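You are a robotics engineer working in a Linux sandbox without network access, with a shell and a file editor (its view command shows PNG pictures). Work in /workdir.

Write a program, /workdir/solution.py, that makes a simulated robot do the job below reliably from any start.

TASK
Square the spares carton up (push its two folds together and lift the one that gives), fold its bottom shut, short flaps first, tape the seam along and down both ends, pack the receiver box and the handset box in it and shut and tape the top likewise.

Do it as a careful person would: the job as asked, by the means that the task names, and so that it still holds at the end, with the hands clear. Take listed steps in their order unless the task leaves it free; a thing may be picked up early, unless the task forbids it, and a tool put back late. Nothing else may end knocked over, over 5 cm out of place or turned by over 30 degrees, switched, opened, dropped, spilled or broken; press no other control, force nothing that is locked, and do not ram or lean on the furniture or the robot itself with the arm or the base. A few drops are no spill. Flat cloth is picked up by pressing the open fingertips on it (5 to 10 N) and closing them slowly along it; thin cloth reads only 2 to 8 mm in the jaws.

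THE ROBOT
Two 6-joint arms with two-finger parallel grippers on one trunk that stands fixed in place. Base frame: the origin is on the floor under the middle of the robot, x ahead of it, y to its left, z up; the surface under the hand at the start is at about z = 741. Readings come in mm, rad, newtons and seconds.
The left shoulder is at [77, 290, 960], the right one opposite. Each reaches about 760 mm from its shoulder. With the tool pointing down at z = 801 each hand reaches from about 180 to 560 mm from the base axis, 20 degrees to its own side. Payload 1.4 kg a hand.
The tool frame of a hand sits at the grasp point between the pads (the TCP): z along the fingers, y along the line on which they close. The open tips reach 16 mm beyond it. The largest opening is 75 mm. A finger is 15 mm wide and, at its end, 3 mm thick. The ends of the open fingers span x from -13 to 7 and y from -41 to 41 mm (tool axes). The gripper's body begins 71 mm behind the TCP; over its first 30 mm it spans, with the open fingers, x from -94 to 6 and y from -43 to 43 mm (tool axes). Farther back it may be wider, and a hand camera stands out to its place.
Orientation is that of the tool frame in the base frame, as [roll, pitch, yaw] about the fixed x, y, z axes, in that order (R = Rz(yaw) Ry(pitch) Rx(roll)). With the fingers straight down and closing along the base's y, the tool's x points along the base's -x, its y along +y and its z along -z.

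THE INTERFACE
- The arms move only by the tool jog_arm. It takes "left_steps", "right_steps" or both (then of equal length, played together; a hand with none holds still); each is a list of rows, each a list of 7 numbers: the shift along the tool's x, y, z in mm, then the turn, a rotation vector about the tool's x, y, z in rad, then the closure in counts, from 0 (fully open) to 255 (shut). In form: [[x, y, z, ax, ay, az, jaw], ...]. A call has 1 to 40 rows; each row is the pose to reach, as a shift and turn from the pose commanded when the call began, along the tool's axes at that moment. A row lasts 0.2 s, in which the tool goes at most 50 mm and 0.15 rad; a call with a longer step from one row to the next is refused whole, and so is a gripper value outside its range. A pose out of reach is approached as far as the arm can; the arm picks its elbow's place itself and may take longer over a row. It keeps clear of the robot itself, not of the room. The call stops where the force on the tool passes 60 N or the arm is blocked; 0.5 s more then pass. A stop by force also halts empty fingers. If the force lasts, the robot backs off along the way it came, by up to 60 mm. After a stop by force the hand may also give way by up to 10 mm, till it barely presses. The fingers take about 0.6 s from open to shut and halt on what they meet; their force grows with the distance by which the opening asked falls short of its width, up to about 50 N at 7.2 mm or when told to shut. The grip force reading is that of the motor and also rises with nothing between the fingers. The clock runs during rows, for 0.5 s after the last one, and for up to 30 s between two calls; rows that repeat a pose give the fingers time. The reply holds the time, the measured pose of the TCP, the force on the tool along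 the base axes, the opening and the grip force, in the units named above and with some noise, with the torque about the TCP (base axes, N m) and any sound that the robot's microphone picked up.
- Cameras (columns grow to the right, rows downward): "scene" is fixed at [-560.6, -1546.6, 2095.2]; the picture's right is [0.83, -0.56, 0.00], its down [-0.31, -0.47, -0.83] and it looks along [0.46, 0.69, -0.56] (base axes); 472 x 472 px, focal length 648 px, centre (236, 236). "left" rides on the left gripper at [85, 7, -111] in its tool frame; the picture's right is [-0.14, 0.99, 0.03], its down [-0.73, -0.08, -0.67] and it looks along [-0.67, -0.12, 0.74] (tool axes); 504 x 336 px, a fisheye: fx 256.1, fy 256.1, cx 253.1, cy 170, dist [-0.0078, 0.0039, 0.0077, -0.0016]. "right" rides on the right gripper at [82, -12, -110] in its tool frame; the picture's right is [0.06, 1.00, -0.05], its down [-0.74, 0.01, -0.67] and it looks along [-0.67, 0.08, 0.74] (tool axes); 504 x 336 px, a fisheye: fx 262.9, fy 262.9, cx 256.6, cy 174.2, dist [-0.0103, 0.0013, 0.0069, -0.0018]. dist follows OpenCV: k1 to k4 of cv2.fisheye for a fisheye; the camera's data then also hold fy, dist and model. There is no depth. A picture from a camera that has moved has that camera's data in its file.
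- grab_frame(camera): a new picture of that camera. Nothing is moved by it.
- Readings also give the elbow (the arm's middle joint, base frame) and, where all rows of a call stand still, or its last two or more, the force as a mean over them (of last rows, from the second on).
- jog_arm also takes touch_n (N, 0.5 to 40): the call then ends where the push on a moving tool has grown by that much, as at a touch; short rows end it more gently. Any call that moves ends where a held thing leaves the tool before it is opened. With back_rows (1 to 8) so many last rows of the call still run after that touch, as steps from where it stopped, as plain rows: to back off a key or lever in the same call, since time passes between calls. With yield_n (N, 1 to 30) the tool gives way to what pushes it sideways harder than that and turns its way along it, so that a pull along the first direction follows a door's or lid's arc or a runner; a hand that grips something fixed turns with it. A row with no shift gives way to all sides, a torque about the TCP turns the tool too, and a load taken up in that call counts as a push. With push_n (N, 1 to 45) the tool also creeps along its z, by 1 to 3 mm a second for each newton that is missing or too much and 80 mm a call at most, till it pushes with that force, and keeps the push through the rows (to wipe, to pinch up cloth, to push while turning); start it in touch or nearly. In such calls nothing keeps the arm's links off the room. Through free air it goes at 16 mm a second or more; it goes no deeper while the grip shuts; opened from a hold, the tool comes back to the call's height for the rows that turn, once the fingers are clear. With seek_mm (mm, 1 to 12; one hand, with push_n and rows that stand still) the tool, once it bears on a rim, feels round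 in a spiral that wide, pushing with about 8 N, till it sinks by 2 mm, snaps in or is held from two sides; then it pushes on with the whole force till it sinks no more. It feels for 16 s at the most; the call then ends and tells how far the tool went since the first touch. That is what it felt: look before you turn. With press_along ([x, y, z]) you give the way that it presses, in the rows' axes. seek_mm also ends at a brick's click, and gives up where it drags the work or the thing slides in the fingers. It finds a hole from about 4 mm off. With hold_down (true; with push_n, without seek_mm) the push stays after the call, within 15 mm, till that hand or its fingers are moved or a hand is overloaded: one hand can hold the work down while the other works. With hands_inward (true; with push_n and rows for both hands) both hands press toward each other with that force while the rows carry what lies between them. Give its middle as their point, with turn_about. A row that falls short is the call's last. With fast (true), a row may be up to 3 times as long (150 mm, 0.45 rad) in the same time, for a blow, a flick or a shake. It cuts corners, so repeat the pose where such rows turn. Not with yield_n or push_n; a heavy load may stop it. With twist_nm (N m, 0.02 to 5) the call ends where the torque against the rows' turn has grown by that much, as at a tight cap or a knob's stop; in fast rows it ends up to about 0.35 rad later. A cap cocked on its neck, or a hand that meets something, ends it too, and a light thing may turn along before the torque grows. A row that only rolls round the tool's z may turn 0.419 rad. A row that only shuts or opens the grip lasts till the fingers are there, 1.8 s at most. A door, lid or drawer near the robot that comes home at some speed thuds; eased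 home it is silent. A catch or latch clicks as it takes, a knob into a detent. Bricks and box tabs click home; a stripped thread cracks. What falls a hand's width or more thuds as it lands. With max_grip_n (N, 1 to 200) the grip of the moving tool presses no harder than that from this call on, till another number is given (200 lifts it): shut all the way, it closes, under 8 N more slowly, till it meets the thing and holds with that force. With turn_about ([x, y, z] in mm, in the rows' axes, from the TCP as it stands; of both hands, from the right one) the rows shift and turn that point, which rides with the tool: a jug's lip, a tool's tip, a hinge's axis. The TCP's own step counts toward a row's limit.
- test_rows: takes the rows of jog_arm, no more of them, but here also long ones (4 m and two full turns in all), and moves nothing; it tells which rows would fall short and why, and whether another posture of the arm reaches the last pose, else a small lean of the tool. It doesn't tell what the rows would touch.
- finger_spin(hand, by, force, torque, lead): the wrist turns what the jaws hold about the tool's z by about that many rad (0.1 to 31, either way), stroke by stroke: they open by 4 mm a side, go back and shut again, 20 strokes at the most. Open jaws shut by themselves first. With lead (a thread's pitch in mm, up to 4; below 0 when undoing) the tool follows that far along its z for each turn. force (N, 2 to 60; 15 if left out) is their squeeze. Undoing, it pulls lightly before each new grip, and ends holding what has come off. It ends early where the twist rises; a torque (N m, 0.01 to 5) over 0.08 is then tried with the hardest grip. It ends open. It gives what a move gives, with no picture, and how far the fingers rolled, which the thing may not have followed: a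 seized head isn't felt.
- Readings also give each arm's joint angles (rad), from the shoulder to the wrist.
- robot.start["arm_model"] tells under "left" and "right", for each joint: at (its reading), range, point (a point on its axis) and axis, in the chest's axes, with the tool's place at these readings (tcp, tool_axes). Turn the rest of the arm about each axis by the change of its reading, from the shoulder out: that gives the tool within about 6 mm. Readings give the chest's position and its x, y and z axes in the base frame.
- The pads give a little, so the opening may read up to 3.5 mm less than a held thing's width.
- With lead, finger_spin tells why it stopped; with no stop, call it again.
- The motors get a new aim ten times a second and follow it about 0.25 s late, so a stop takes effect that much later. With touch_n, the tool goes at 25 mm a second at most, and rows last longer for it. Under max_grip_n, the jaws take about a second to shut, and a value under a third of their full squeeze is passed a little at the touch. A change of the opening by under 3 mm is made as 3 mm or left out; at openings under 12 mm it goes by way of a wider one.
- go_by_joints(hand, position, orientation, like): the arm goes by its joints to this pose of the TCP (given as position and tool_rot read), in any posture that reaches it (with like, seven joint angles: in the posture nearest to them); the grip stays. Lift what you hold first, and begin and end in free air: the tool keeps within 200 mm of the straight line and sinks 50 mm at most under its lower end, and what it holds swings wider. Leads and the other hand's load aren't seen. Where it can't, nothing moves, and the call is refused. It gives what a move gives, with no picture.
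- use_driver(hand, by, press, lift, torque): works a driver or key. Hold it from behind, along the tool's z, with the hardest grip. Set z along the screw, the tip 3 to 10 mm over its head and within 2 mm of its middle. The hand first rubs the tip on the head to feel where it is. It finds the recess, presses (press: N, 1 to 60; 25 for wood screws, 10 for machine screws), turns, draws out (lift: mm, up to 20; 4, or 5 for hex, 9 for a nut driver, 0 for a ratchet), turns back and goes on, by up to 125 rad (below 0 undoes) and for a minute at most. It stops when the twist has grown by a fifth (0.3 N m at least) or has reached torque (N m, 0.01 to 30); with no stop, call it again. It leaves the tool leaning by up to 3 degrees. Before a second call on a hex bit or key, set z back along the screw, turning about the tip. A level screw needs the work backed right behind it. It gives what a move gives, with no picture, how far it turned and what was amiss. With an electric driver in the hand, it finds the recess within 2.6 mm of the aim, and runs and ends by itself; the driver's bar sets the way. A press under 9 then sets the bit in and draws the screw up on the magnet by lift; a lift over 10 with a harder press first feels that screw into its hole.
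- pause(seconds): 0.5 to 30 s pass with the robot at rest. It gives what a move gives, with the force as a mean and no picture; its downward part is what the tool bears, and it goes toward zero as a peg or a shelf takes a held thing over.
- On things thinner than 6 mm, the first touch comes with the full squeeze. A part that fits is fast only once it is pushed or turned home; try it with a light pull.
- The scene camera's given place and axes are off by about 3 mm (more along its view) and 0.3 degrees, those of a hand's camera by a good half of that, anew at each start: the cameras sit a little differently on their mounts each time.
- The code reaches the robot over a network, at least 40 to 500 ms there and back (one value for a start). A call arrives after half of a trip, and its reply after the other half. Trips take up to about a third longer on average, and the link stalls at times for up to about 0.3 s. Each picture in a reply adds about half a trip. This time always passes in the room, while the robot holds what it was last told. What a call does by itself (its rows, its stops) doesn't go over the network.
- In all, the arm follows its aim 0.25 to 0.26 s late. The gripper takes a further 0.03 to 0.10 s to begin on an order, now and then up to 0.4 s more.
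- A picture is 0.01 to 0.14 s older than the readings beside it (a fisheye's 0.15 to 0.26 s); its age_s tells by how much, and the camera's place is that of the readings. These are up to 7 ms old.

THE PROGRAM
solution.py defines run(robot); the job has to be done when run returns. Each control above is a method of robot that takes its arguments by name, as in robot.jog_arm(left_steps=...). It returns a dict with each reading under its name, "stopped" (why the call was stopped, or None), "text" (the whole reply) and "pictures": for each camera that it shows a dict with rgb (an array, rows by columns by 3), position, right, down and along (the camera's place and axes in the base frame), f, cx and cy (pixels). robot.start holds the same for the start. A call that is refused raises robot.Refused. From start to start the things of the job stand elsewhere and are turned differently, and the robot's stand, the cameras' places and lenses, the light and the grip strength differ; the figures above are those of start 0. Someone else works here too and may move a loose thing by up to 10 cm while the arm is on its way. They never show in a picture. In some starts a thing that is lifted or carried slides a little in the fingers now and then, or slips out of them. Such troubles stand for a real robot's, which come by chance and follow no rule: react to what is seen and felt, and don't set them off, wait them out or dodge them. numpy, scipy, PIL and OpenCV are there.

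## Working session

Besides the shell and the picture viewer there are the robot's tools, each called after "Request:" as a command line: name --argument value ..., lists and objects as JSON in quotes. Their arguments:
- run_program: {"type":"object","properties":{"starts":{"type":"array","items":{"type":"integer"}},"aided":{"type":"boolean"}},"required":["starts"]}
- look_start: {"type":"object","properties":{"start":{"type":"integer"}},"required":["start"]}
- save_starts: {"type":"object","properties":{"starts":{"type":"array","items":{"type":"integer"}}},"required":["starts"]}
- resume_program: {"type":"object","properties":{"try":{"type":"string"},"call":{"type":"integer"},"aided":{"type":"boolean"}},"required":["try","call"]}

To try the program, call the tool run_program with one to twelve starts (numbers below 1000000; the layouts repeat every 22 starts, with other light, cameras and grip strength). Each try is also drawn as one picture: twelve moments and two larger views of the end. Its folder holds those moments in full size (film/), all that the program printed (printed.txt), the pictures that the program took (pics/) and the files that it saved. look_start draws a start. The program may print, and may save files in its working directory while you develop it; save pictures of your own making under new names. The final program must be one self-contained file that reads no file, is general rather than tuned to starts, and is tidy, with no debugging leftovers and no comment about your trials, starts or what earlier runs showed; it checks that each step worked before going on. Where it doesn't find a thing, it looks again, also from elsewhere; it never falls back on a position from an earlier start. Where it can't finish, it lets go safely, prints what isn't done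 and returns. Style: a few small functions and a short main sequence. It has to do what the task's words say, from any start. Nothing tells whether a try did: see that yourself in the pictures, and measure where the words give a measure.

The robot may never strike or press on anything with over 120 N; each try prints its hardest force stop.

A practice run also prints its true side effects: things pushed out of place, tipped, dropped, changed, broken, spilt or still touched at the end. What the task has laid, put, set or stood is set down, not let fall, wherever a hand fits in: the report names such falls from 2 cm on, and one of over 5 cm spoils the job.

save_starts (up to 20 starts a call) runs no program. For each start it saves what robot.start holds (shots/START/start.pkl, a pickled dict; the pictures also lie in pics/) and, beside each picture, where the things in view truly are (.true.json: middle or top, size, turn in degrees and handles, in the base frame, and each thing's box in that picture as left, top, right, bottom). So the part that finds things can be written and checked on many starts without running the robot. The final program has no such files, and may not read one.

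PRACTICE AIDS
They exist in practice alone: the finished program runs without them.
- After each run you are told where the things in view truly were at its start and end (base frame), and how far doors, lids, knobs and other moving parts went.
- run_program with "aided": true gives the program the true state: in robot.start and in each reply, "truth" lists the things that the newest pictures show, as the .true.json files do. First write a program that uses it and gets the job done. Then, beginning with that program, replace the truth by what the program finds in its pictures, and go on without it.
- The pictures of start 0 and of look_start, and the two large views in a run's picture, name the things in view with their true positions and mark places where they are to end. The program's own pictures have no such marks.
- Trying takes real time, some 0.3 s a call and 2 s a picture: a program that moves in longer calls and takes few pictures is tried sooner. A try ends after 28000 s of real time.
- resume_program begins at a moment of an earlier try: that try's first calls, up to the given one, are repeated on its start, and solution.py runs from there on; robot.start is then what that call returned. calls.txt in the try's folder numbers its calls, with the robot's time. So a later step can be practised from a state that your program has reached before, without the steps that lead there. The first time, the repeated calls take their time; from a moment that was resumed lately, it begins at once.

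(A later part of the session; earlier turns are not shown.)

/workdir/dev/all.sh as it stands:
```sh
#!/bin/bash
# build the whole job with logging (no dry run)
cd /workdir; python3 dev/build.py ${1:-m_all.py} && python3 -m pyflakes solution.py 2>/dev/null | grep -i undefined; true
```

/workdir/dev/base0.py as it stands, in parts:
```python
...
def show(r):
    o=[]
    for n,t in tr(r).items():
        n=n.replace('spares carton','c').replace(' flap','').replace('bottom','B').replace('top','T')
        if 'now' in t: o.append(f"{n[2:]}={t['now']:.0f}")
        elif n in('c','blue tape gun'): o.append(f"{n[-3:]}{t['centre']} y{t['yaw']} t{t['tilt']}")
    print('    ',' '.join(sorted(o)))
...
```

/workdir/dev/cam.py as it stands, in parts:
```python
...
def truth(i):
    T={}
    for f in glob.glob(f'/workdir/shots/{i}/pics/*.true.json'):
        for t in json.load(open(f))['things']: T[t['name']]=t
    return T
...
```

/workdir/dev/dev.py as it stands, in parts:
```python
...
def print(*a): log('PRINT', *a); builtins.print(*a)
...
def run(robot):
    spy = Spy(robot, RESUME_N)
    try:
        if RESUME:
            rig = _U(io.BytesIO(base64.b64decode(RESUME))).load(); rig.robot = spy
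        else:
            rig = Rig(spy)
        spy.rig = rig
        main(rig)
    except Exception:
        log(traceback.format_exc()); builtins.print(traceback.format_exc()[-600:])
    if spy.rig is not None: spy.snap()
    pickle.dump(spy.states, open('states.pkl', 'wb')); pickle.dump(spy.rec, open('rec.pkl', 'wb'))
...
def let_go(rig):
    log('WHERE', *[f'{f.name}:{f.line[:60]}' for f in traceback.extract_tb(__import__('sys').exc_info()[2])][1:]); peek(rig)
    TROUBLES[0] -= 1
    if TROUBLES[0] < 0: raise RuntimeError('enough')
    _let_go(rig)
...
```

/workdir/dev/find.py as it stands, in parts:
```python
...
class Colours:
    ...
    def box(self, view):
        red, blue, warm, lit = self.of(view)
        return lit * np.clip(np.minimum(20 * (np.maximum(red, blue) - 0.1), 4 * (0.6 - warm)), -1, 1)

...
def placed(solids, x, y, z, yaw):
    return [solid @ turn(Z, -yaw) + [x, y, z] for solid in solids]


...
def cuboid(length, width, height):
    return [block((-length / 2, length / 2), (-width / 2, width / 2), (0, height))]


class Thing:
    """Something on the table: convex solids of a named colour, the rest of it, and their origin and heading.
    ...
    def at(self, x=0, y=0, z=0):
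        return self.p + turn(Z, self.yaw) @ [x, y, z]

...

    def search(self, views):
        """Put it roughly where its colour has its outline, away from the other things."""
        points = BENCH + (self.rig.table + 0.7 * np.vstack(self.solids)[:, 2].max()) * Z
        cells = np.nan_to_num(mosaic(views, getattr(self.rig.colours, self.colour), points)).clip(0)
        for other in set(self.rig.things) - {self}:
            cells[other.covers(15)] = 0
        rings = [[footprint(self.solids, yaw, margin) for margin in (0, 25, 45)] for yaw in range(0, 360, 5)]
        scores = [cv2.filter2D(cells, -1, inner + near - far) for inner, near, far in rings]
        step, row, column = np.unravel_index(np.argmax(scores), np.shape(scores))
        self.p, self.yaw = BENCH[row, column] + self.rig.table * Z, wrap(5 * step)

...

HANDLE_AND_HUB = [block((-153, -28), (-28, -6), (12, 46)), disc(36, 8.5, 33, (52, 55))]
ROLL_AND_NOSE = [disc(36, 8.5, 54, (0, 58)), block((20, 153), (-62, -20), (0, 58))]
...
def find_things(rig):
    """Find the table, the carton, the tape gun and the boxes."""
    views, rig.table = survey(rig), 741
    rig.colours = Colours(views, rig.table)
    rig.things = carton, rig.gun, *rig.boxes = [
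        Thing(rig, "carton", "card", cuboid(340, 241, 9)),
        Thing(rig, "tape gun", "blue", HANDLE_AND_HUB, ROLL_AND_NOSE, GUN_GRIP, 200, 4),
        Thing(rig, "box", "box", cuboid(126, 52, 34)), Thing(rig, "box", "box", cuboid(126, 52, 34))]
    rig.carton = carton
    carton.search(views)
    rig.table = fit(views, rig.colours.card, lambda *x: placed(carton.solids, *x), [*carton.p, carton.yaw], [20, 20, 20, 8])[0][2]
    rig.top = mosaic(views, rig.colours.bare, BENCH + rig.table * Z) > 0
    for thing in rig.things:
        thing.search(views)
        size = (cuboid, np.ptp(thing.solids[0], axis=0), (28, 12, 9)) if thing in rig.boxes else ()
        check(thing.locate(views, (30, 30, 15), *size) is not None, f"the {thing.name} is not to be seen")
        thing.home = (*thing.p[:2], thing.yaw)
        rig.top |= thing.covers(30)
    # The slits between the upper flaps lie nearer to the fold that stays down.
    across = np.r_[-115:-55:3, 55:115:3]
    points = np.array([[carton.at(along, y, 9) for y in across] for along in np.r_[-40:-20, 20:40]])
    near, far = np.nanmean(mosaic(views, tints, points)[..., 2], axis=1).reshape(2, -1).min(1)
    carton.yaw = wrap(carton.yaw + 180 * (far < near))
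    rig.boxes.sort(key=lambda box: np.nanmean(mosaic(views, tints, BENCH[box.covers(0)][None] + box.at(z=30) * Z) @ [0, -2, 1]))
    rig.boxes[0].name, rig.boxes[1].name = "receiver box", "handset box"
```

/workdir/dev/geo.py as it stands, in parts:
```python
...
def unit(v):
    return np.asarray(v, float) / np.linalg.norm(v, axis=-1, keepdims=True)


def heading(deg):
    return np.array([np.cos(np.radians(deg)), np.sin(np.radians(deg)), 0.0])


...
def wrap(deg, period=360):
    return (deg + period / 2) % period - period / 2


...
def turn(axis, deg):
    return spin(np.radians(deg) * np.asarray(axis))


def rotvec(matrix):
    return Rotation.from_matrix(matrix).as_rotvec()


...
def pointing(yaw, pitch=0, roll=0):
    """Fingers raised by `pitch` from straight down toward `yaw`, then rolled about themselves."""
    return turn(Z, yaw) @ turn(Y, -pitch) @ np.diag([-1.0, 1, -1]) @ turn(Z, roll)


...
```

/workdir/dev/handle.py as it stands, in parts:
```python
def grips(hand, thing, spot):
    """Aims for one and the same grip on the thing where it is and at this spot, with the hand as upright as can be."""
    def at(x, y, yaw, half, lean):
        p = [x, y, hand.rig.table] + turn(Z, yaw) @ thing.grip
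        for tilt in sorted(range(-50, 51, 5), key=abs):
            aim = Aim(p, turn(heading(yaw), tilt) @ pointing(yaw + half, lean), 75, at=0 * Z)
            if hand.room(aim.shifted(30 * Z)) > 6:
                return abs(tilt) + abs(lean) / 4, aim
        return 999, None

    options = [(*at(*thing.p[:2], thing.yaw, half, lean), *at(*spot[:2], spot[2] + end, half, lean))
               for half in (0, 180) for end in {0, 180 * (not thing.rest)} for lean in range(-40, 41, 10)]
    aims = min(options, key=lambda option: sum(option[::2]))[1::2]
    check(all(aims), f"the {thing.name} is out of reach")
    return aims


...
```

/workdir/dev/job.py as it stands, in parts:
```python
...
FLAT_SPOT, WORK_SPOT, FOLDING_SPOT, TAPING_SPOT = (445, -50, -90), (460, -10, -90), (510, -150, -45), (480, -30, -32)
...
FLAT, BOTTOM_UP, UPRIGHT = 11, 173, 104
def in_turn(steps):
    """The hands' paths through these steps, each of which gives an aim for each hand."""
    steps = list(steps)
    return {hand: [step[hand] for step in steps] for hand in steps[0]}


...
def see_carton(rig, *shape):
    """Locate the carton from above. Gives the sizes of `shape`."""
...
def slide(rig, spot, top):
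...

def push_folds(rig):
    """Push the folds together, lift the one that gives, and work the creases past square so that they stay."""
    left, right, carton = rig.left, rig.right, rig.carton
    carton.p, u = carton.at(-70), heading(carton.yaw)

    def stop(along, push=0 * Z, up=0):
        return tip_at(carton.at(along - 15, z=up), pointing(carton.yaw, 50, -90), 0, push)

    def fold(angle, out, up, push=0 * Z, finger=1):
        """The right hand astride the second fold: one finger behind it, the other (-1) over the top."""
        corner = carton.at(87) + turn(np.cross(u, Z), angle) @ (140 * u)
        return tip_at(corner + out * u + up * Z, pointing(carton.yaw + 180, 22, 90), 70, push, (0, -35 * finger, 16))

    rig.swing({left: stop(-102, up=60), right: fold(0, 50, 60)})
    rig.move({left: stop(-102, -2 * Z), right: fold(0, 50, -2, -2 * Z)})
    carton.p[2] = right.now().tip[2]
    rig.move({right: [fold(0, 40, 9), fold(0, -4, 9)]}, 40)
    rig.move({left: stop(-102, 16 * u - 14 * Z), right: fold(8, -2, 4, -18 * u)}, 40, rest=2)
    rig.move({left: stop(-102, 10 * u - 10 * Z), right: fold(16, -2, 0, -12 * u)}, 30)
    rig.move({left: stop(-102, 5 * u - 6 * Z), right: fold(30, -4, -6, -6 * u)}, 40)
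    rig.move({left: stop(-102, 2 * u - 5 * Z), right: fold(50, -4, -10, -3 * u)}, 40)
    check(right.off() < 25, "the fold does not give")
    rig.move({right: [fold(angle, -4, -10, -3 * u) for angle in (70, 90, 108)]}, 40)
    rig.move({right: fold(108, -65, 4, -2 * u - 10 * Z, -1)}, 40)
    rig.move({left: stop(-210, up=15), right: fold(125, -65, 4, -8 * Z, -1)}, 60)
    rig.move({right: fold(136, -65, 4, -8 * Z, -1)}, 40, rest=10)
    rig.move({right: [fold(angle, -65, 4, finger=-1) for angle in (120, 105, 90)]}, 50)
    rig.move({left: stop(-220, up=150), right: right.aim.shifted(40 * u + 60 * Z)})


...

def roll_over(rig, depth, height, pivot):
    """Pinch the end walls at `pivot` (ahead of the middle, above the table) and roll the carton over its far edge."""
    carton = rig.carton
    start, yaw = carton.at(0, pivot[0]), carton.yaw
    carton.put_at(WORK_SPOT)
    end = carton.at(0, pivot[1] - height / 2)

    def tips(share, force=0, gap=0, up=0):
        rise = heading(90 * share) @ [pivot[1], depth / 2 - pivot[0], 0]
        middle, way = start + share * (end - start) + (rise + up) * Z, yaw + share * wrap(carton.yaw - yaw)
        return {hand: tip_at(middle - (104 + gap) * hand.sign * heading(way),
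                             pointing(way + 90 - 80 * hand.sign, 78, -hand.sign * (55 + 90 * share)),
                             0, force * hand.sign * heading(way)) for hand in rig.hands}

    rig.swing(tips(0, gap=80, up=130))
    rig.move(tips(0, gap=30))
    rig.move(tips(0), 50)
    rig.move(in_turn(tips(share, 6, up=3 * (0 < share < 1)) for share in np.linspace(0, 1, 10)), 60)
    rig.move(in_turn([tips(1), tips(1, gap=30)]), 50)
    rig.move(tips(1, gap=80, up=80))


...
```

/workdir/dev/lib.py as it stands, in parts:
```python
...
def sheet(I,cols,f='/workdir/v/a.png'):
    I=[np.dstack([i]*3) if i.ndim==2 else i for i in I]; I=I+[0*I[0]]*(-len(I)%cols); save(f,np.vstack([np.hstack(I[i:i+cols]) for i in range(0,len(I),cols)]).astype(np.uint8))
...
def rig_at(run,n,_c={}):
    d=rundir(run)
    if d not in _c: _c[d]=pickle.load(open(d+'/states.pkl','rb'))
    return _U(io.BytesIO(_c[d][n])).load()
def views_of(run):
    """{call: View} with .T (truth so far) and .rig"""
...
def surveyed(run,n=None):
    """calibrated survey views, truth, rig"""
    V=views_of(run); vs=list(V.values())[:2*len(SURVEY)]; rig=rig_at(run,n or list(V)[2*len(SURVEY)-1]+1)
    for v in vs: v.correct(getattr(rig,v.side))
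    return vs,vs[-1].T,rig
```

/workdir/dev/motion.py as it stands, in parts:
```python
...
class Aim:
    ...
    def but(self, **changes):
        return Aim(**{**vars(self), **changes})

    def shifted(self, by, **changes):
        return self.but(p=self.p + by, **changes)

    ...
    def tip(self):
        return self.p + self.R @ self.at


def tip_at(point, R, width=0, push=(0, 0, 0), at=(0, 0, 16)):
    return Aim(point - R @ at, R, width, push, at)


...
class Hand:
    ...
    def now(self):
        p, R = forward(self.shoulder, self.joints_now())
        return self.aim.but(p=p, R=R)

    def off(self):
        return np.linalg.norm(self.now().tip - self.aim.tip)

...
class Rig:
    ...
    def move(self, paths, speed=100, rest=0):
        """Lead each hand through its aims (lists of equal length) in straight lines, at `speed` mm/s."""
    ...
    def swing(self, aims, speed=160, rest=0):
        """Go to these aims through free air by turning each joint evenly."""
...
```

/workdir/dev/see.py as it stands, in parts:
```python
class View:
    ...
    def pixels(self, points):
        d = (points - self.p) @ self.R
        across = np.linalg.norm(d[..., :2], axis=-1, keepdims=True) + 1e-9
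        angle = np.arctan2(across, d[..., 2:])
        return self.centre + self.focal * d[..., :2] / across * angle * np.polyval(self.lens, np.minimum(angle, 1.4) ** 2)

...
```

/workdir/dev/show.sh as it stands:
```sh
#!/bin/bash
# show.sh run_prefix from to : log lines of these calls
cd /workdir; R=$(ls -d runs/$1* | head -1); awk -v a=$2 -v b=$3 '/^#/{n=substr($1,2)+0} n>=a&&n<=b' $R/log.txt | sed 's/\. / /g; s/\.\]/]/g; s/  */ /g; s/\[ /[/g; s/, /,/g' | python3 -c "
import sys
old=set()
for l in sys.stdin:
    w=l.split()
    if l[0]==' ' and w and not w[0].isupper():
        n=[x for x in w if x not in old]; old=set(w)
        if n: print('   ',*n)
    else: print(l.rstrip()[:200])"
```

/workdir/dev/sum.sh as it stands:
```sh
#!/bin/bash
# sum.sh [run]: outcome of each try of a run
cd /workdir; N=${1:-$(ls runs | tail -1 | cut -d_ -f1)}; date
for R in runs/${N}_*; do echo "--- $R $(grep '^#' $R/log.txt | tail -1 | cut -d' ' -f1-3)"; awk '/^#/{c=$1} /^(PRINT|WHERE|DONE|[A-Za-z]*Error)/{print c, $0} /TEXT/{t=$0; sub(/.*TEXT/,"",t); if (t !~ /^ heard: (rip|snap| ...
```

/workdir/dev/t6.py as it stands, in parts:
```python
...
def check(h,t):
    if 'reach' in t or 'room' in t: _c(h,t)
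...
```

```bash
cd /workdir && sed -i 's/; builtins.print(traceback.format_exc()\[-600:\])//; s/exc_info()\[2\])\]\[1:\])/exc_info()[2]) if f.name not in ("check", "move", "play")][1:])/; s/^def print(\*a): log(.PRINT., \*a); builtins.print(\*a)/def print(*a): log("PRINT", *a)/' dev/dev.py && dev/show.sh 078_start18 48 82; echo; dev/show.sh 078_start18 130 160
```

```text
#48 survey 68 L [367 157 993] e [-2 0 1] w0 R [367 -157 993] e [-1 -1 -1] w0
    spa[400,-87,737]y-86t0 rec[541,118,754]y78t0 han[370,162,751]y178t0
 SEEN carton [400.5 -154.3] 93.6 err [-3.5 2.7] 0.2 clarity 0.84
 SEEN tape gun [548.8 -538.6] 61.5 err [-9.2 0.4] 0.5 clarity 0.84
 SEEN box [542.3 119.6] 78.2 clarity 0.95
 SIZES [120.3 55.8 37.4]
 SEEN box [371.9 165.4] -2.1 clarity 0.94
 SIZES [141.5 51.7 34.2]
#51 take 100 L [372 165 904] e [0 0 0] w75
 SEEN handset box [371.4 165.1] -2.2 err [1.4 3.1] -0.2 clarity 0.81
#53 take 102 L [371 165 764] e [0 -1 0] w75
#54 take 106 L [371 165 764] e [-3 0 -3] w52
#55 take 107 L [371 165 834] e [-1 0 0] w52
    han[371,162,823]y178t0
#56 put 110 L [420 350 834] e [-1 0 1] w52
    han[418,348,825]y-180t0
#57 put 112 L [420 350 762] e [0 0 1] w52
    han[419,348,753]y-180t1
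#58 put 113 L [420 350 764] e [-1 0 -1] w75
    han[419,349,751]y-179t0
#59 put 115 L [420 350 904] e [-1 1 0] w75
 SEEN handset box [421.5 351.3] -0.3 err [2.5 2.3] -1.3 clarity 0.84
#61 take 119 L [542 120 904] e [-1 0 1] w75
 SEEN receiver box [542.2 119.2] 77.8 err [1.2 1.2] -0.2 clarity 0.79
#63 take 122 L [542 119 764] e [-1 0 0] w75
#64 take 125 L [542 119 764] e [-1 0 -1] w56
#65 take 127 L [542 119 834] e [-1 1 -2] w56
    rec[540,119,823]y78t0
#66 put 130 L [420 435 834] e [0 1 -2] w56
    rec[415,432,820]y1t1
#67 put 131 L [420 435 762] e [0 1 3] w56
    rec[415,432,754]y1t0
#68 put 133 L [420 435 764] e [0 0 1] w75
#69 put 135 L [420 435 904] e [-2 0 -1] w75
 SEEN receiver box [419.4 436.3] -0.3 err [4.4 4.3] -1.3 clarity 0.64
#71 see_carton 141 L [445 198 1278] e [-2 0 3] w0 R [447 -185 1275] e [-1 1 2] w0
 SEEN carton [400.1 -156.3] -87.4 err [-3.9 0.7] -0.8 clarity 0.90
#74 drag 146 R [400 -156 805] e [-1 -1 -1] w0
    blu[558,-539,764]y61t0
#75 drag 152 R [445 -50 805] e [-1 -2 -3] w0
    spa[448,16,737]y-86t0
#76 see_carton 158 L [445 198 1278] e [-2 0 3] w0 R [447 -185 1275] e [1 1 -1] w0
 SEEN carton [450.5 -52.2] -87.2 err [22.5 53.3] 9.6 clarity 0.90
#79 take 165 R [540 -591 900] e [-1 0 -3] w75
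    blu[558,-539,764]y61t0
 SEEN tape gun [551.5 -540.1] 60.1 err [-6.5 -1.1] -0.9 clarity 0.82
#81 take 168 R [541 -592 760] e [2 -3 13] w75 f [1 -1 -3]
    blu[559,-539,764]y61t0
PRINT Trying again: the fingers do not get round the tape gun.
WHERE carry:take(rig,hand,thing,lambda: grips(hand,thing,spot)[0]) take:check(hand.off() < 12,f"the fingers do not get round the {t check:if not DRY: _check(holds,trouble) check:raise Trouble(trouble)

#132 look_round 244 L [305 372 989] e [-1 0 0] w0 R [306 -359 985] e [-2 0 0] w0
    rec[415,432,754]y1t0 han[419,349,751]y-179t0 blu[559,-539,764]y61t0
    spa[448,16,737]y-86t0
 SEEN tape gun [549.5 -538.6] 61.5 err [-9.5 0.4] 0.5 clarity 0.85
 SEEN receiver box [420.9 436 ] -0.3 err [5.9 4 ] -1.3 clarity 0.82
 SEEN handset box [423.3 352.7] -0.1 err [4.3 3.7] -1.1 clarity 0.84
#135 take 251 R [541 -591 900] e [-1 -1 -2] w75
 SEEN tape gun [551.8 -539.9] 60.0 err [-7.2 -0.9] -1.0 clarity 0.83
#137 take 254 R [541 -592 760] e [-1 -4 10] w75 f [0 0 -2]
#138 take 256 R [541 -592 760] e [-4 -3 12] w22 f [1 -1 -3]
    blu[560,-537,767]y60t9
#139 take 258 R [541 -592 830] e [-1 -2 3] w22
    blu[560,-537,827]y60t10
#140 put 260 R [476 -601 830] e [-5 0 -5] w22
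    blu[497,-543,821]y57t1
#141 put 261 R [476 -601 758] e [1 -3 9] w22 f [0 0 -2]
    blu[504,-546,764]y57t0
#142 put 263 R [476 -601 760] e [1 -2 5] w75
#143 put 265 R [476 -601 900] e [-1 -2 3] w75
 SEEN tape gun [495.9 -546.3] 56.0 err [-8.1 -0.3] -1.0 clarity 0.80
== squaring the carton up
#145 see_carton 272 L [445 198 1278] e [3 0 -1] w0 R [447 -185 1275] e [-1 0 -1] w0
 SEEN carton [450.4 -52.6] -87.3 err [-2.1 1.4] -1.0 clarity 0.80
 SIZES [2]
#148 see_carton 275 L [445 198 1278] e [3 0 -1] w0 R [447 -185 1275] e [-1 0 -1] w0
 SEEN carton [450.5 -52.1] -87.2 err [-2 1.9] -0.9 clarity 0.81
#151 push_folds 280 L [441 135 794] e [0 -1 0] w0 R [461 -259 794] e [0 0 -1] w70
    blu[504,-546,764]y57t0
#152 push_folds 282 L [441 135 734] e [-3 2 2] w0 f [1 -2 -3] R [461 -259 732] e [0 -1 3] w70 f [0 1 -3]
#153 push_folds 284 R [458 -205 744] e [-1 -1 -3] w70
#154 push_folds 288 L [441 135 735] e [4 0 2] w0 f [1 -16 -14] R [458 -206 759] e [-1 3 2] w71 f [0 18 -1]
    lW=9
#155 push_folds 290 L [441 135 735] e [5 0 2] w0 f [0 -10 -10] R [458 -201 774] e [-1 1 0] w71 f [0 12 0]
    lW=14
#156 push_folds 291 L [441 135 735] e [3 1 2] w0 f [0 -6 -7] R [457 -186 799] e [-2 -8 -1] w71 f [0 7 0]
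    lW=18
#157 push_folds 293 L [441 135 735] e [3 2 2] w0 f [0 -3 -6] R [456 -155 833] e [1 -27 1] w71 f [0 8 -2]
    lW=22
PRINT Trying again: the fold does not give.
WHERE square_up:push_folds(rig) push_folds:check(right.off() < 25,"the fold does not give") check:if not DRY: _check(holds,trouble) check:raise Trouble(trouble)
#159 let_go 294 L [444 136 737] e [1 -3 8] w19 f [0 0 -2]
    lW=48
#160 let_go 298 L [443 159 1004] e [1 4 -2] w20 TEXT heard: thud
    lW=16
```

```bash
cd /workdir && for r in 062 063 064; do echo $r; dev/show.sh ${r} 80 100 | cut -c1-150 | head -40; done; echo; dev/show.sh 078_start0 208 220;  echo; dev/show.sh 078_start14 140 162
```

```text
062
#81 jog_ 161.4 L [442 135 796] e [-2.4 0.6 -1 ] [-0 -0 -0] w0 f [0.1 0.1 0.2] R [448 -249 796] e [0.6 0.2 0.7] [-0 -0 0] w70 f [-0 0.1 -0.3]
#82 grab scene
#83 jog_ 163.2 L [442 135 736] e [-2 2.2 0.8] [1 0 -0] w0 f [0.3 -1.5 -2.2] R [448 -249 736] e [-0.3 -1.5 -0.3] [-1 -0 0] w70 f [-0.1 0.5 -1.8]
#84 jog_ 164.2 L [442 119 736] e [-2.5 16.2 1.3] [1 2 2] w0 f [1.5 -7.6 -8.1] R [448 -237 744] e [-6.3 -1 -4.1] [-1 1 0] w70 f [0.5 0.3 1.7]
#85 jog_ 165.8 L [443 115 736] e [-2 18.6 1.5] [2 2 2] w0 f [1.4 -12.5 -10.5] R [448 -225 744] e [-2.7 16.9 0.7] [3 0 0] w70 f [0 1 1]
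#86 jog_ 167.3 L [443 115 736] e [-1.6 17.2 1.1] [2 2 2] w0 f [1.3 -13.9 -8.8] R [448 -225 756] e [-4.2 17.1 0.5] [3 1 0] w70 f [0.4 3.1 0.8]
#87 jog_ 168.8 L [443 115 736] e [-1.2 17 1.3] [2 2 2] w0 f [1.2 -15.8 -10.3] R [448 -225 756] e [-3.8 17 0.9] [2 1 0] w70 f [0.4 5.3 0.6]
#88 jog_ 170.2 L [443 115 736] e [-0.1 2.9 1.1] [1 0 0] w0 f [0.3 -12 -8.3] R [448 -225 756] e [-2.9 3.6 0.9] [0 1 -0] w71 f [0.4 9.6 -0.4]
    lW=3
#89 jog_ 171.7 L [443 115 736] e [1.8 2.1 1 ] [1 -0 1] w0 f [-0.1 -13.2 -9.6] R [448 -225 756] e [-2.6 3.7 1.4] [0 1 0] w71 f [0.3 11.7 -0.6]
    lW=7
063
064
#81 jog_ 161.7 L [442 132 796] e [-1 -0.5 -1.2] [-0 -0 0] w0 f [-0.3 0.8 0.5] R [448 -262 796] e [-0 -0.9 0.2] [-0 -0 -0] w70 f [-0.1 0.2 -0 ]
#82 jog_ 163.2 L [442 132 736] e [-1.5 2.2 0.8] [1 -0 -0] w0 f [0.3 -1.6 -2.2] R [448 -262 734] e [-0.5 -1.7 1.7] [-1 -0 0] w70 f [-0 0.7 -2.7]
#83 jog_ 165.7 R [448 -208 745] e [-3.8 -2.1 -2.7] [-1 1 -0] w70 f [0.2 0.3 1 ]
#84 jog_ 169.4 L [442 132 736] e [5.9 -0.9 1.8] [0 -1 0] w0 f [-0.2 -16 -14.1] R [448 -209 759] e [0.8 3.9 4.5] [-0 0 -0] w71 f [-0 18.2 -1.9]
    lW=10
#85 jog_ 171.4 L [442 132 736] e [6.2 -0.5 1.7] [-0 -1 0] w0 f [-0.2 -10.3 -10.3] R [448 -205 774] e [-1.2 1.2 0.6] [-0 0 -0] w71 f [0 12 -0.3]
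    lW=15
#86 jog_ 172.8 L [442 132 736] e [4.8 -0.3 1.4] [-0 -0 0] w0 f [-0.1 -5.3 -6.4] R [447 -190 800] e [-1.3 -5.1 -0.7] [-1 0 -0] w70 f [0.1 7.1 -0.1]
    lW=26
#87 grab scene
    spa[447,28,737]y-89t0
#88 jog_ 174.7 L [442 132 736] e [4.1 1 1.1] [0 -0 0] w0 f [0.1 -2.9 -5.7] R [447 -158 833] e [-0.2 -11.7 0.2] [-2 0 -0] w70 f [0.2 5.4 -1.1]
    lW=42 spa[447,29,737]y-89t0
#89 jog_ 179.4 R [445 -25 859] e [-0.3 11.9 10 ] [2 -1 0] w70 f [-0.2 1.6 -2.1]
    lW=114 spa[447,30,738]y-89t1
#90 grab scene
    rW=114
#91 jog_ 182.3 R [444 36 873] e [-2.7 6.6 -6.9] [-1 -0 0] w70 f [-0.1 0.1 -7.1]
    lW=135 rW=135 spa[448,-24,737]y-88t0
#92 grab scene
#93 jog_ 185.3 L [441 240 751] e [0.1 1.3 -0 ] [0 0 0] w0 f [0.1 -0.5 -0.2] R [443 73 854] e [2.5 -17.8 6.5] [-4 -1 -1] w70 f [-0.8 6.5 -10.7]
    spa[449,-15,737]y-89t0
#94 jog_ 188.8 R [443 93 837] e [7.8 -13.2 24.4] [-3 -2 -1] w70 f [-1.2 8.3 -14 ]
    spa[454,10,737]y-89t0
#95 grab scene
#96 jog_ 192.7 R [444 -7 880] e [0.8 3.1 1.7] [1 -0 -0] w70 f [-0.2 -0.9 -0.1]
    lW=126 rW=126 spa[454,-54,737]y-89t0
#97 jog_ 194.8 L [440 250 886] e [-0.4 -0 -1.1] [-0 0 0] w0 f [-0.1 0.3 0.3] R [445 -47 940] e [-0.5 -1.2 -2.5] [-0 1 -0] w70 f [0.3 -0.2 0.4]
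    lW=91 rW=91 spa[453,-30,737]y-89t0
#98 jog_ 199.1 L [445 198 1279] e [-1.3 -0.8 0.5] [-0 0 -0] w0 f [0.3 -0 0.2] R [447 -185 1275] e [-0.8 -0.1 1.2] [-0 -0 -0] w0 f [0.4 0.5 0 ]
#99 grab left
#100 grab right
 SEEN carton [454.1 -29 ] -89.5 err [0.6 -0 ] -0.9 clarity 0.91
 SIZES [91.4]

#210 see_carton 392 L [455 185 1274] e [-3 0 1] w0 R [454 -197 1277] e [0 -1 -3] w0
 SEEN carton [457.1 -54.3] -81.4 err [-50.4 30.7] -17.3 clarity 0.84
#213 push_folds 397 L [429 131 801] e [-1 1 -1] w0 R [488 -259 801] e [1 0 1] w70
    rec[450,432,759]y179t0 han[427,349,756]y180t0 blu[487,-548,770]y55t0
#214 push_folds 398 L [429 131 741] e [-3 2 2] w0 f [1 -2 -3] R [488 -259 739] e [0 0 2] w70 f [0 0 -3]
#215 push_folds 401 R [480 -206 750] e [-1 -2 -4] w70
#216 push_folds 405 L [429 131 741] e [-4 0 2] w0 f [4 -17 -15] R [480 -206 764] e [-1 4 1] w72 f [-2 18 0]
    lW=10
#217 push_folds 407 L [429 131 741] e [-4 1 2] w0 f [3 -12 -11] R [479 -202 779] e [1 2 2] w71 f [-2 12 -1]
    lW=14
#218 push_folds 408 L [429 131 741] e [-3 1 2] w0 f [2 -7 -8] R [477 -187 805] e [4 -10 -1] w71 f [-1 8 0]
    lW=13
#219 push_folds 410 L [429 131 741] e [-3 2 2] w0 f [1 -4 -7] R [472 -156 838] e [8 -31 -1] w71 f [-2 8 -1]
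PRINT Trying again: the fold does not give.
WHERE square_up:push_folds(rig) push_folds:check(right.off() < 25,"the fold does not give") check:if not DRY: _check(holds,trouble) check:raise Trouble(trouble)
Traceback (most recent call last):
    File "solution.py",line 1016,in attempt
    return step(rig,*details)
    File "solution.py",line 818,in square_up
    push_folds(rig)
    ~~~~~~~~~~^^^^^
    File "solution.py",line 806,in push_folds
    check(right.off() < 25,"the fold does not give")
    ~~~~~^^^^^^^^^^^^^^^^^^^^^^^^^^^^^^^^^^^^^^^^^^^^
    File "solution.py",line 1173,in check
    if not DRY: _check(holds,trouble)
    ~~~~~~^^^^^^^^^^^^^^^^
    File "solution.py",line 109,in check
    raise Trouble(trouble)
<run_path>.Trouble: the fold does not give

During handling of the above exception,another exception occurred:

Traceback (most recent call last):
    File "solution.py",line 1136,in run
    main(rig)
    ~~~~^^^^^
    File "solution.py",line 1195,in main
    def main(rig): job(rig)
    ~~~^^^^^
    File "solution.py",line 1190,in job
    log('==',name); JOB[name](rig)
    ~~~~~~~~~^^^^^
    File "solution.py",line 1033,in erect
    attempt(rig,square_up)
    ~~~~~~~^^^^^^^^^^^^^^^^
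    File "solution.py",line 1019,in attempt
    let_go(rig)
    ~~~~~~^^^^^
    File "solution.py",line 1186,in let_go
    if TROUBLES[0] < 0: raise RuntimeError('enough')
    ^^^^^^^^^^^^^^^^^^^^^^^^^^^^
RuntimeError: enough


#140 see_carton 281 L [442 166 1273] e [-2 1 3] w0 f [2 -2 0] R [440 -219 1279] e [-2 0 4] w0
    rec[444,445,751]y-2t0 han[441,360,748]y177t0
 SEEN carton [443.1 -59.2] -93.2 err [4.1 -6.7] 3.7 clarity 0.91
== squaring the carton up
#143 see_carton 284 L [442 166 1273] e [-2 1 3] w0 f [2 -2 0] R [440 -219 1279] e [-2 0 4] w0
 SEEN carton [443.5 -58.7] -93.1 err [4.5 -6.2] 3.8 clarity 0.83
 SIZES [2.4]
#146 see_carton 287 L [442 166 1273] e [-2 1 3] w0 f [2 -2 0] R [440 -219 1279] e [-2 0 4] w0
 SEEN carton [443.1 -58.9] -93.2 err [4.1 -6.4] 3.7 clarity 0.83
#149 push_folds 293 L [453 128 792] e [0 -2 0] w0 R [432 -266 792] e [-2 1 0] w70
    blu[472,-540,761]y44t0
#150 push_folds 294 L [453 128 732] e [0 1 1] w0 R [432 -266 730] e [-4 -1 4] w70 f [0 1 -4]
#151 push_folds 297 R [435 -212 742] e [0 -1 1] w70
#152 push_folds 300 L [453 128 733] e [-1 -21 -1] w0 f [-1 -9 -10] R [435 -212 757] e [2 87 30] w70
#153 push_folds 302 L [453 128 733] e [-2 -20 -1] w0 f [-1 -3 -6] R [435 -208 772] e [1 65 18] w70
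#154 push_folds 304 L [453 128 733] e [-2 -17 0] w0 f [-1 1 -3] R [436 -193 797] e [0 33 7] w70
#155 push_folds 306 L [453 128 733] e [-1 -15 -1] w0 f [0 3 -2] R [437 -162 831] e [-1 15 3] w70
#156 push_folds 310 R [445 -29 857] e [-1 17 8] w70
#157 push_folds 313 R [448 32 871] e [-10 -15 -37] w70 f [-1 1 -2]
#158 push_folds 316 L [459 236 748] e [0 0 2] w0 R [450 69 852] e [-13 -25 -43] w70
#159 push_folds 319 R [451 90 835] e [-13 -27 -44] w70
#160 push_folds 323 R [446 -11 877] e [-2 0 -3] w70
#161 push_folds 325 L [460 246 883] e [-1 -1 -3] w0 R [444 -51 937] e [-1 -1 -2] w70
#162 see_carton 329 L [442 166 1273] e [0 0 1] w0 R [440 -219 1279] e [-2 -3 1] w0 f [2 2 0]
 SEEN carton [441.9 -63.3] -92.7 err [4.9 -5.8] 3.6 clarity 0.84
 SIZES [2.1]
PRINT Trying again: the carton is not square.
WHERE square_up:check(abs(see_carton(rig,tube,[55],[53])[0] - 90) < 12," check:if not DRY: _check(holds,trouble) check:raise Trouble(trouble)awk: fatal: cannot open file `runs/063_start18/log.txt' for reading: No such file or directory
```

```bash
cd /workdir && sed -i 's/awk -v a=\$2 -v b=\$3 ./&\/^Traceback\/{exit} /' dev/show.sh; dev/show.sh 078_start14 48 60; echo; dev/show.sh 078_start14 108 139 | grep -v "put\|drag"; echo; dev/show.sh 078_start0 48 208 | grep "SEEN\|SIZES\|PRINT"; ls runs/078_start0/fit*; python3 -c "
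import sys; sys.path.insert(0,'dev')
from cam import truth
T=truth(18)
for k in ('spares carton','spares carton left wall','spares carton back wall','handset box'): print(T[k])"
```

```text
#48 survey 72 L [367 157 993] e [-1 1 -2] w0 R [367 -157 993] e [-1 -1 0] w0
    spa[425,-78,734]y-108t0 rec[475,101,751]y-59t0 han[638,96,748]y-160t0
 SEEN carton [412.7 -154.2] 76.5 err [9.2 -9.7] 4.2 clarity 0.84
 SEEN tape gun [503.3 -545 ] 48.2 err [31.3 -5 ] 4.2 clarity 0.80
 SEEN box [634.7 100.6] 23.4 clarity 0.81
 SIZES [144.5 53.3 31.9]
 SEEN box [470.7 96.6] 124.8 clarity 0.89
 SIZES [120.7 56.6 39.4]
#51 take 106 L [635 101 902] e [0 2 3] w75
 SEEN handset box [641 99.8] 23.7 err [3 3.8] 3.7 clarity 0.88
#53 take 109 L [641 100 762] e [0 -1 5] w75
#54 take 112 L [641 100 762] e [-2 2 0] w52
#55 take 116 L [641 100 832] e [9 -2 21] w23 f [1 0 -4] TEXT stopped in row 4 (left hand): the held thing left the tool; the commanded pose is now the measured one
    han[640,96,748]y-159t0
#56 anchor 116
PRINT Trying again: a move was stopped.
WHERE park:carry(rig,rig.left,box,(*spot[:2],0)) carry:take(rig,hand,thing,lambda: grips(hand,thing,spot)[0]) take:rig.move({hand: hand.aim.shifted(70 * Z)}) move:self.play({hand: track + track[-1:] *
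#58 let_go 118 L [651 98 855] e [-1 0 -1] w20
#59 let_go 121 L [632 90 1002] e [0 1 9] w20 f [2 0 -1]
#60 let_go 122 R [378 -159 1000] e [-1 -1 0] w20

#110 take 203 L [637 101 902] e [1 -4 3] w75
    rec[475,101,751]y-59t0 han[640,96,748]y-159t0 blu[472,-540,761]y44t0
 SEEN handset box [646.7 102.7] 23.8 err [6.7 6.7] 2.8 clarity 0.88
#112 take 206 L [647 103 762] e [0 -2 1] w75
#113 take 210 L [647 103 762] e [-1 0 -2] w52
    han[640,95,748]y-160t0
#114 take 211 L [647 103 832] e [5 0 7] w52
    han[643,94,827]y-160t1
    han[439,360,823]y177t2
    han[440,360,751]y177t2
    han[441,360,748]y177t0
    spa[425,-78,734]y-108t0
 SEEN handset box [422.2 351 ] 0.1 err [-18.8 -9 ] 3.1 clarity 0.87
#120 take 225 L [471 96 902] e [1 0 3] w75
 SEEN receiver box [473.5 96.8] 124.4 err [-1.5 -4.2] 3.4 clarity 0.81
#122 take 228 L [474 97 762] e [0 -3 1] w75
#123 take 231 L [474 97 762] e [-3 -1 -2] w56
    rec[476,101,751]y-59t0
#124 take 232 L [474 97 832] e [0 1 2] w56
    rec[478,103,825]y-59t0
    rec[441,444,822]y-3t0
    rec[444,445,755]y-2t1
    rec[444,445,751]y-2t0
 SEEN receiver box [419.3 438.4] 1.2 err [-24.7 -6.6] 3.2 clarity 0.74
#130 see_carton 247 L [442 166 1273] e [-2 -1 1] w0 R [440 -219 1279] e [0 -1 0] w0
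 SEEN carton [414 -154.3] -104.3 err [10.5 -9.8] 3.4 clarity 0.91
    blu[472,-540,761]y44t0
#135 see_carton 265 L [442 166 1273] e [-2 -1 1] w0 R [440 -219 1279] e [-1 -2 1] w0
 SEEN carton [446.2 -70 ] -103.7 err [5.2 -7 ] 3.1 clarity 0.91
    blu[472,-540,761]y44t0

 SEEN carton [509.3 -141.8] 130.7 err [1.3 -0.8] 1.0 clarity 0.87
 SEEN tape gun [475.3 -514.4] 57.9 err [5.3 -1.4] 1.9 clarity 0.78
 SEEN box [331.5 256.9] 71.8 clarity 0.86
 SIZES [135.4 48.7 32.2]
 SEEN box [361.5 142.2] 129.1 clarity 0.61
 SIZES [154 52 38.8]
 SEEN handset box [330.6 257.4] 71.2 err [-4.4 -1.6] 0.2 clarity 0.67
 SEEN handset box [420 349.2] 0.5 err [-7 0.2] 0.5 clarity 0.69
 SEEN receiver box [361.5 142.2] 129.1 err [-16.5 16.2] -0.9 clarity 0.50
PRINT Trying again: the receiver box is not where it was.
 SEEN tape gun [476.5 -513.7] 58.3 err [6.5 -0.7] 2.3 clarity 0.79
 SEEN handset box [422.3 348.9] 0.3 err [-4.7 -0.1] 0.3 clarity 0.87
 SEEN receiver box [379.8 119.3] 130.3 err [1.8 -6.7] 0.3 clarity 0.53
 SEEN receiver box [361.1 141.2] 130.0 err [-16.9 15.2] -0.0 clarity 0.78
 SEEN receiver box [420 430] 0.0 err [-30 -2] 1.0 clarity 0.39
PRINT Trying again: the receiver box is not where it was put.
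 SEEN tape gun [476.4 -514.1] 58.5 err [6.4 -1.1] 2.5 clarity 0.79
 SEEN handset box [422.8 349 ] 0.3 err [-4.2 -0 ] 0.3 clarity 0.77
 SEEN receiver box [423.6 432.3] 0.4 err [-26.4 0.3] 1.4 clarity 0.61
 SEEN carton [510.7 -142.4] -49.5 err [2.7 -1.4] 0.8 clarity 0.93
 SEEN carton [458.8 -59.8] -49.2 err [-24.2 39.7] 3.8 clarity 0.94
 SEEN carton [461.1 -57.3] -74.6 err [-42.9 31.2] -12.3 clarity 0.92
 SEEN carton [456.6 -54 ] -81.5 err [-50.9 31 ] -17.4 clarity 0.91
 SEEN tape gun [474.8 -514.1] 57.4 err [4.8 -1.1] 1.4 clarity 0.80
 SEEN tape gun [493.1 -548.6] 56.4 err [6.1 -0.6] 1.4 clarity 0.81
 SEEN carton [456.7 -54.1] -81.5 err [-50.8 30.9] -17.4 clarity 0.84
 SIZES [2]
runs/078_start0/fit_052.png
runs/078_start0/fit_060.png
runs/078_start0/fit_062.png
runs/078_start0/fit_117.png
runs/078_start0/fit_125.png
runs/078_start0/fit_181.png
runs/078_start0/fit_186.png
runs/078_start0/fit_191.png
runs/078_start0/fit_196.png
runs/078_start0/fit_198.png
runs/078_start0/fit_206.png
runs/078_start0/fit_209.png
runs/078_start0/fit_212.png
{'name': 'spares carton', 'centre': [400.0, -87.0, 737.0], 'size': [200.0, 101.0, 4.0], 'yaw': -86.0, 'tilt': 0, 'foot_top_z': [735.0, 738.0], 'box': [0, 84, 34, 137]}
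{'name': 'spares carton left wall', 'centre': [398.0, -57.0, 743.0], 'moves': 'turns', 'axis': [-1.0, -0.06, 0.0], 'pivot': [402.0, -127.0, 744.0], 'now': 2.0, 'shut_open': [90.0, 0.0], 'box': [-25, 87, 31, 143]}
{'name': 'spares carton back wall', 'centre': [408.0, -227.0, 745.0], 'moves': 'turns', 'axis': [-1.0, -0.06, 0.0], 'pivot': [414.0, -327.0, 743.0], 'now': 178.0, 'shut_open': [90.0, 0.0], 'box': [-42, 99, 2, 149]}
{'name': 'handset box', 'centre': [370.0, 162.0, 751.0], 'size': [141.0, 52.0, 31.0], 'yaw': 178.0, 'tilt': 0, 'foot_top_z': [735.0, 766.0], 'box': [15, 44, 92, 141]}
```

```bash
cd /workdir/dev && cat > /tmp/s.py <<'E'
exec(open('/workdir/dev/lib.py').read())
for r in ('078_start0','078_start14','078_start18'):
    rig=rig_at(r,52)
    for h in rig.hands: print(r,h.zero,h.mount,h.shoulder[0],np.degrees(rotvec(h.shoulder[1])))
    print(rig.table,rig.colours.table,rig.colours.warmth)
V=views_of('078_start0'); I=[]
for n in (52,62,181):
    v=V[n]; C=v.rig.colours; I+=[v.rgb,(C.box(v)+1)*127]
sheet(I[::2]+I[1::2],3)
E
python3 /tmp/s.py
```

```text
078_start0 [ 0.2  0.7 -0.7  4.3  1.6 -0.3] [-0.6  1.  -1.1  0.   0.1 -0. ] [ 72.5 294.9 963. ] [-0.   0.1  0. ]
078_start0 [ 0.7  0.5  0.1  1.7  0.5 -2.1] [ 1.3 -0.8 -1.  -0.   0.   0. ] [  72.2 -306.6  965.2] [ 0.  -0.1  0. ]
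740.6259035755069 {'left': array([-0.3, -0.1,  5.1], dtype=float32), 'right': array([-0.3, -0.2,  5.2], dtype=float32)} {'left': np.float64(0.696387380361557), 'right': np.float64(0.7224622964859009)}
078_start14 [ 3.6  0.4  0.   3.6 -1.5 -3.1] [-0.2  0.2 -1.6 -0.1 -0.  -0. ] [ 60.4 276.  961.9] [-0.  -0.1  0. ]
078_start14 [ 3.1  0.1  0.3 -5.7 -0.2 -1.9] [ 1.1 -0.6  2.4 -0.1  0.1  0. ] [  57.8 -328.2  968.6] [0.  0.1 0. ]
731.6181143366201 {'left': array([-0.2, -0.2,  5. ], dtype=float32), 'right': array([-0.3, -0.2,  5. ], dtype=float32)} {'left': np.float64(0.6375517547130585), 'right': np.float64(0.5214471220970154)}
078_start18 [-0.9  0.7 -0.3 -0.5  0.5 -0.2] [-1.5  0.3  1.   0.  -0.1 -0. ] [ 63.4 307.5 966.7] [-0.  -0.1  0. ]
078_start18 [-0.9  0.5 -0.4  2.1  0.6 -0.7] [ 1.2 -2.2  1.1  0.  -0.1  0. ] [  64.1 -294.5  964.4] [0.  0.1 0. ]
734.3526502010388 {'left': array([-0.3, -0.1,  5.3], dtype=float32), 'right': array([-0.2, -0.2,  5.1], dtype=float32)} {'left': np.float64(0.5360831469297409), 'right': np.float64(0.5638099610805511)}
```

View /workdir/v/a.png

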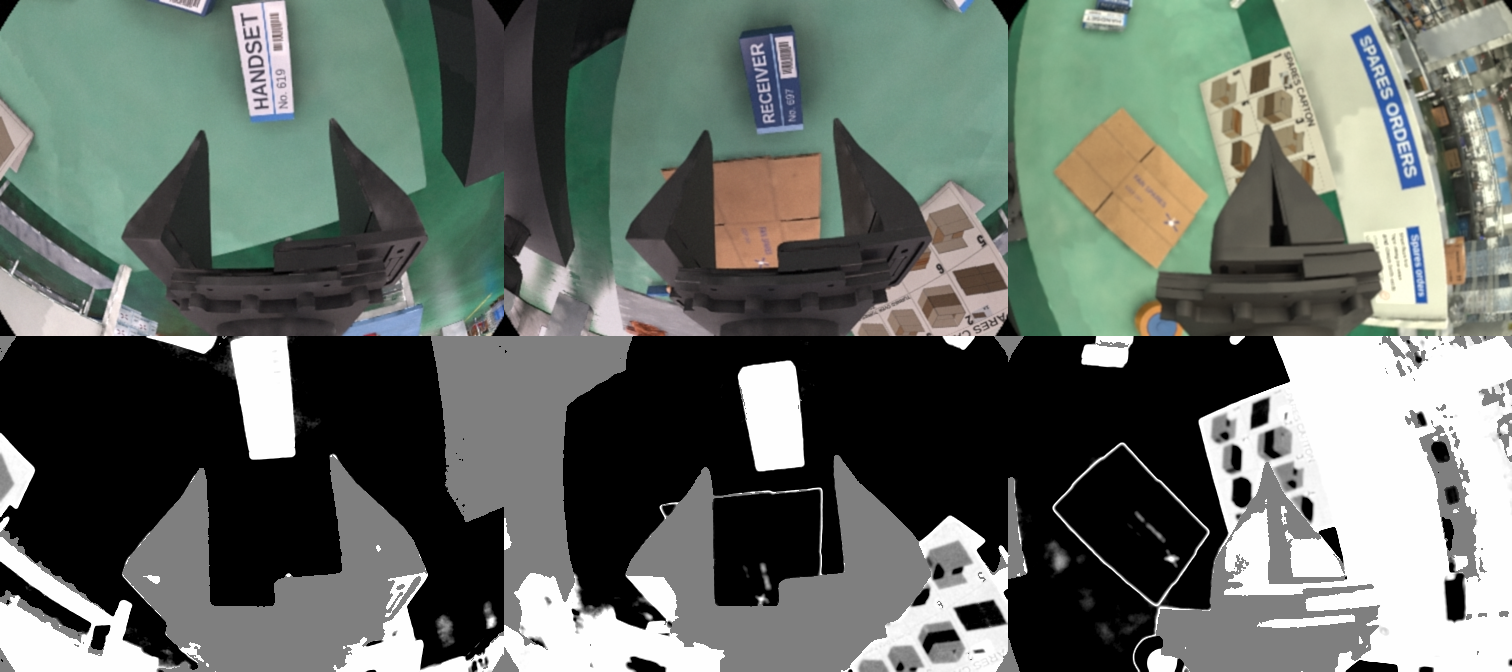

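```bash
cd /workdir
python3 - <<'E'
def sub(f,*pairs):
    s=open(f).read()
    for a,b in zip(pairs[::2],pairs[1::2]):
        assert s.count(a)==1,(a,s.count(a)); s=s.replace(a,b)
    open(f,'w').write(s)
open('dev/ed.py','w').write('''def sub(f,*pairs):
    f='/workdir/dev/'+f; s=open(f).read()
    for a,b in zip(pairs[::2],pairs[1::2]):
        assert s.count(a)==1,(a,s.count(a)); s=s.replace(a,b)
    open(f,'w').write(s)
def between(f,a,b,new):
    f='/workdir/dev/'+f; s=open(f).read(); assert s.count(a)==1,(a,s.count(a)); i=s.index(a); j=s.index(b,i+1) if b else len(s)
    open(f,'w').write(s[:i]+new+s[j:])
''')
E
cd dev; python3 - <<'E'
from ed import *
between('job.py',"def push_folds(rig):","def roll_over",'''def push_folds(rig, start):
    """Push the folds together, lift the one that gives, and work the creases past square so that they stay."""
    left, right, carton = rig.left, rig.right, rig.carton
    u, origin = heading(carton.yaw), carton.at(-70 * heading(start)[0])

    def stop(along, push=0 * Z, up=0):
        return tip_at(origin + (along - 15) * u + up * Z, pointing(carton.yaw, 50, -90), 0, push)

    def fold(angle, out, up, push=0 * Z, finger=1):
        """The right hand astride the second fold: one finger behind it, the other (-1) over the top."""
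        corner = origin + 87 * u + turn(np.cross(u, Z), angle) @ (140 * u)
        return tip_at(corner + out * u + up * Z, pointing(carton.yaw + 180, 22, 90), 70, push, (0, -35 * finger, 16))

    def squeeze(angle, up, force):
        return {left: stop(-102, 0.9 * force * u - (2 + 0.7 * force) * Z), right: fold(angle, -3, up, -force * u)}

    def gives(height):
        up = height
        for out in (30, 15, -8):
            rig.move({right: fold(start, out, up)}, 40)
            up += 0.7 * (fold(start, out, height).tip - right.now().tip)[2]
        way = [squeeze(*step) for step in ((start, up, 0), (start, up, 7), (8, 4, 18), (16, 0, 18), (30, -6, 12),
                                           (50, -10, 7)) if step[0] >= start]
        for done, step in enumerate(way):
            rig.move(step, 40)
            if right.off() > 25:
                rig.move({right: [step[right].but(push=0 * Z) for step in way[done::-1]]}, 60)
                rig.move({**way[0], right: fold(start, 40, up + 6)})
                return False
        return True

    rig.swing({left: stop(-102, up=60), right: fold(start, 50, 60)})
    rig.move({left: stop(-102, -2 * Z), right: fold(start, 50, -2, -2 * Z)})
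    if not start:
        origin[2] = right.now().tip[2]
    check(start > 50 or any(map(gives, [-4] if start else [7, 5, 9])), "the fold does not give")
    rig.move(in_turn(squeeze(max(angle, start), -10, 3.5) for angle in (70, 90, 108)), 40)
    rig.move({right: fold(108, -65, 4, -2 * u - 10 * Z, -1)}, 40)
    rig.move({left: stop(-210, up=15), right: fold(125, -65, 4, -8 * Z, -1)}, 60)
    rig.move({right: fold(136, -65, 4, -8 * Z, -1)}, 40, rest=10)
    rig.move({right: [fold(angle, -65, 4, finger=-1) for angle in (120, 105, 90)]}, 50)
    rig.move({left: stop(-220, up=150), right: right.aim.shifted(40 * u + 60 * Z)})


def square_up(rig):
    def angle():
        seen, = see_carton(rig, tube, [55], [53])
        return seen * (seen > 5)

    if angle() < 25:
        slide(rig, FLAT_SPOT, FLAT)
    push_folds(rig, angle())
    check(abs(angle() - 90) < 12, "the carton is not square")


''')
sub('handle.py','''    options = [(*at(*thing.p[:2], thing.yaw, half, lean), *at(*spot[:2], spot[2] + end, half, lean))
               for half in (0, 180) for end in {0, 180 * (not thing.rest)} for lean in range(-40, 41, 10)]
''','''    ends, leans = ([0], (10, 20, 30)) if thing is hand.rig.gun else ([0, 180], range(-40, 41, 10))
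    options = [(*at(*thing.p[:2], thing.yaw, half, lean), *at(*spot[:2], spot[2] + end, half, lean))
               for half in (0, 180) for end in ends for lean in leans]
''',"pointing(yaw + half, lean)","pointing(yaw, lean, half)")
sub('find.py','''    def search(self, views):''','''    def shows(self, view):
        """The test of its colour, undecided where the other things are."""
        image = np.float32(getattr(self.rig.colours, self.colour)(view))
        for other in set(self.rig.things) - {self}:
            for solid in placed(other.solids + other.rest, *other.p, other.yaw) * (other is not self.rig.carton):
                if (unit(solid - view.p) @ view.R[:, 2] > 0.2).all():
                    cv2.fillConvexPoly(image, cv2.convexHull(np.int32(view.pixels(solid))), 0)
        return image

    def search(self, views):''',"            views, getattr(self.rig.colours, self.colour),\n            lambda","            views, self.shows, lambda",
'''    for thing in rig.things:
        thing.search(views)
''','''    for thing in rig.things:
        thing.search(views)
    for thing in rig.things + rig.boxes:
''',"(cuboid, np.ptp(thing.solids[0], axis=0), (28, 12, 9))","(cuboid, BOX, (28, 12, 9))",
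'''Thing(rig, "box", "box", cuboid(126, 52, 34)), Thing(rig, "box", "box", cuboid(126, 52, 34))''','''Thing(rig, "box", "box", cuboid(*BOX)), Thing(rig, "box", "box", cuboid(*BOX))''',
"HANDLE_AND_HUB = [","BOX = 126, 52, 34\nHANDLE_AND_HUB = [")
E
cat > t4.py <<'E'
"""find_things offline on surveyed runs; errors after removing the frame's rigid offset"""
exec(open('/workdir/dev/lib.py').read())
from multiprocessing import Pool
def f(s):
  global survey
  views,T,rig=surveyed(s); survey=lambda r:views; rig.things=[]
  t0=time.time(); find_things(rig); o=[s,'t',round(time.time()-t0),'dz',round(rig.table-T['handset box']['foot_top_z'][0],1)]
  t=T['spares carton']; T['c']=dict(centre=t['centre']+70*heading(t['yaw']),yaw=t['yaw'])
  N=('c','blue tape gun','receiver box','handset box'); th=[rig.carton,rig.gun,*rig.boxes]
  a=np.array([t.p[0]+1j*t.p[1] for t in th]); b=np.array([T[n]['centre'][0]+1j*T[n]['centre'][1] for n in N]); a-=a.mean(); b-=b.mean(); r=np.angle((a*b.conj()).sum()); e=a-b*np.exp(1j*r)
  for t,n,e in zip(th,N,e):
    o+=['|',n[:3],np.round([e.real,e.imag]),round(wrap(t.yaw-np.degrees(r)-T[n]['yaw'],180 if 'box' in n else 360),1),round(t.clarity,2),(np.ptp(t.solids[0],axis=0)-T[n]['size']).round() if 'box' in n else '']
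  print(*o)
Pool(2).map(f,sys.argv[1:])
E
python3 t4.py 078_start0 078_start14 078_start18
```

```text
078_start0 t 21 dz -0.4 | c [ 0. -0.] 0.1 0.87  | blu [ 0. -0.] 1.3 0.78  | rec [-0. -0.] -0.4 0.92 [-1.  1.  2.] | han [-0.  1.] 0.2 0.92 [ 3. -0.  3.]
078_start14 t 21 dz -0.4 | c [-0. -1.] 1.3 0.84  | blu [-0. -1.] 1.0 0.8  | rec [-0.  1.] 0.4 0.9 [-2. -0.  2.] | han [1. 1.] 0.4 0.82 [ 1. -1.  1.]
078_start18 t 19 dz -0.6 | c [-1. -1.] 0.5 0.84  | blu [ 0. -0.] 1.4 0.84  | rec [0. 1.] 1.3 0.96 [ 1.  0. -1.] | han [ 0. -0.] 1.1 0.94 [ 1. -0.  3.]
```

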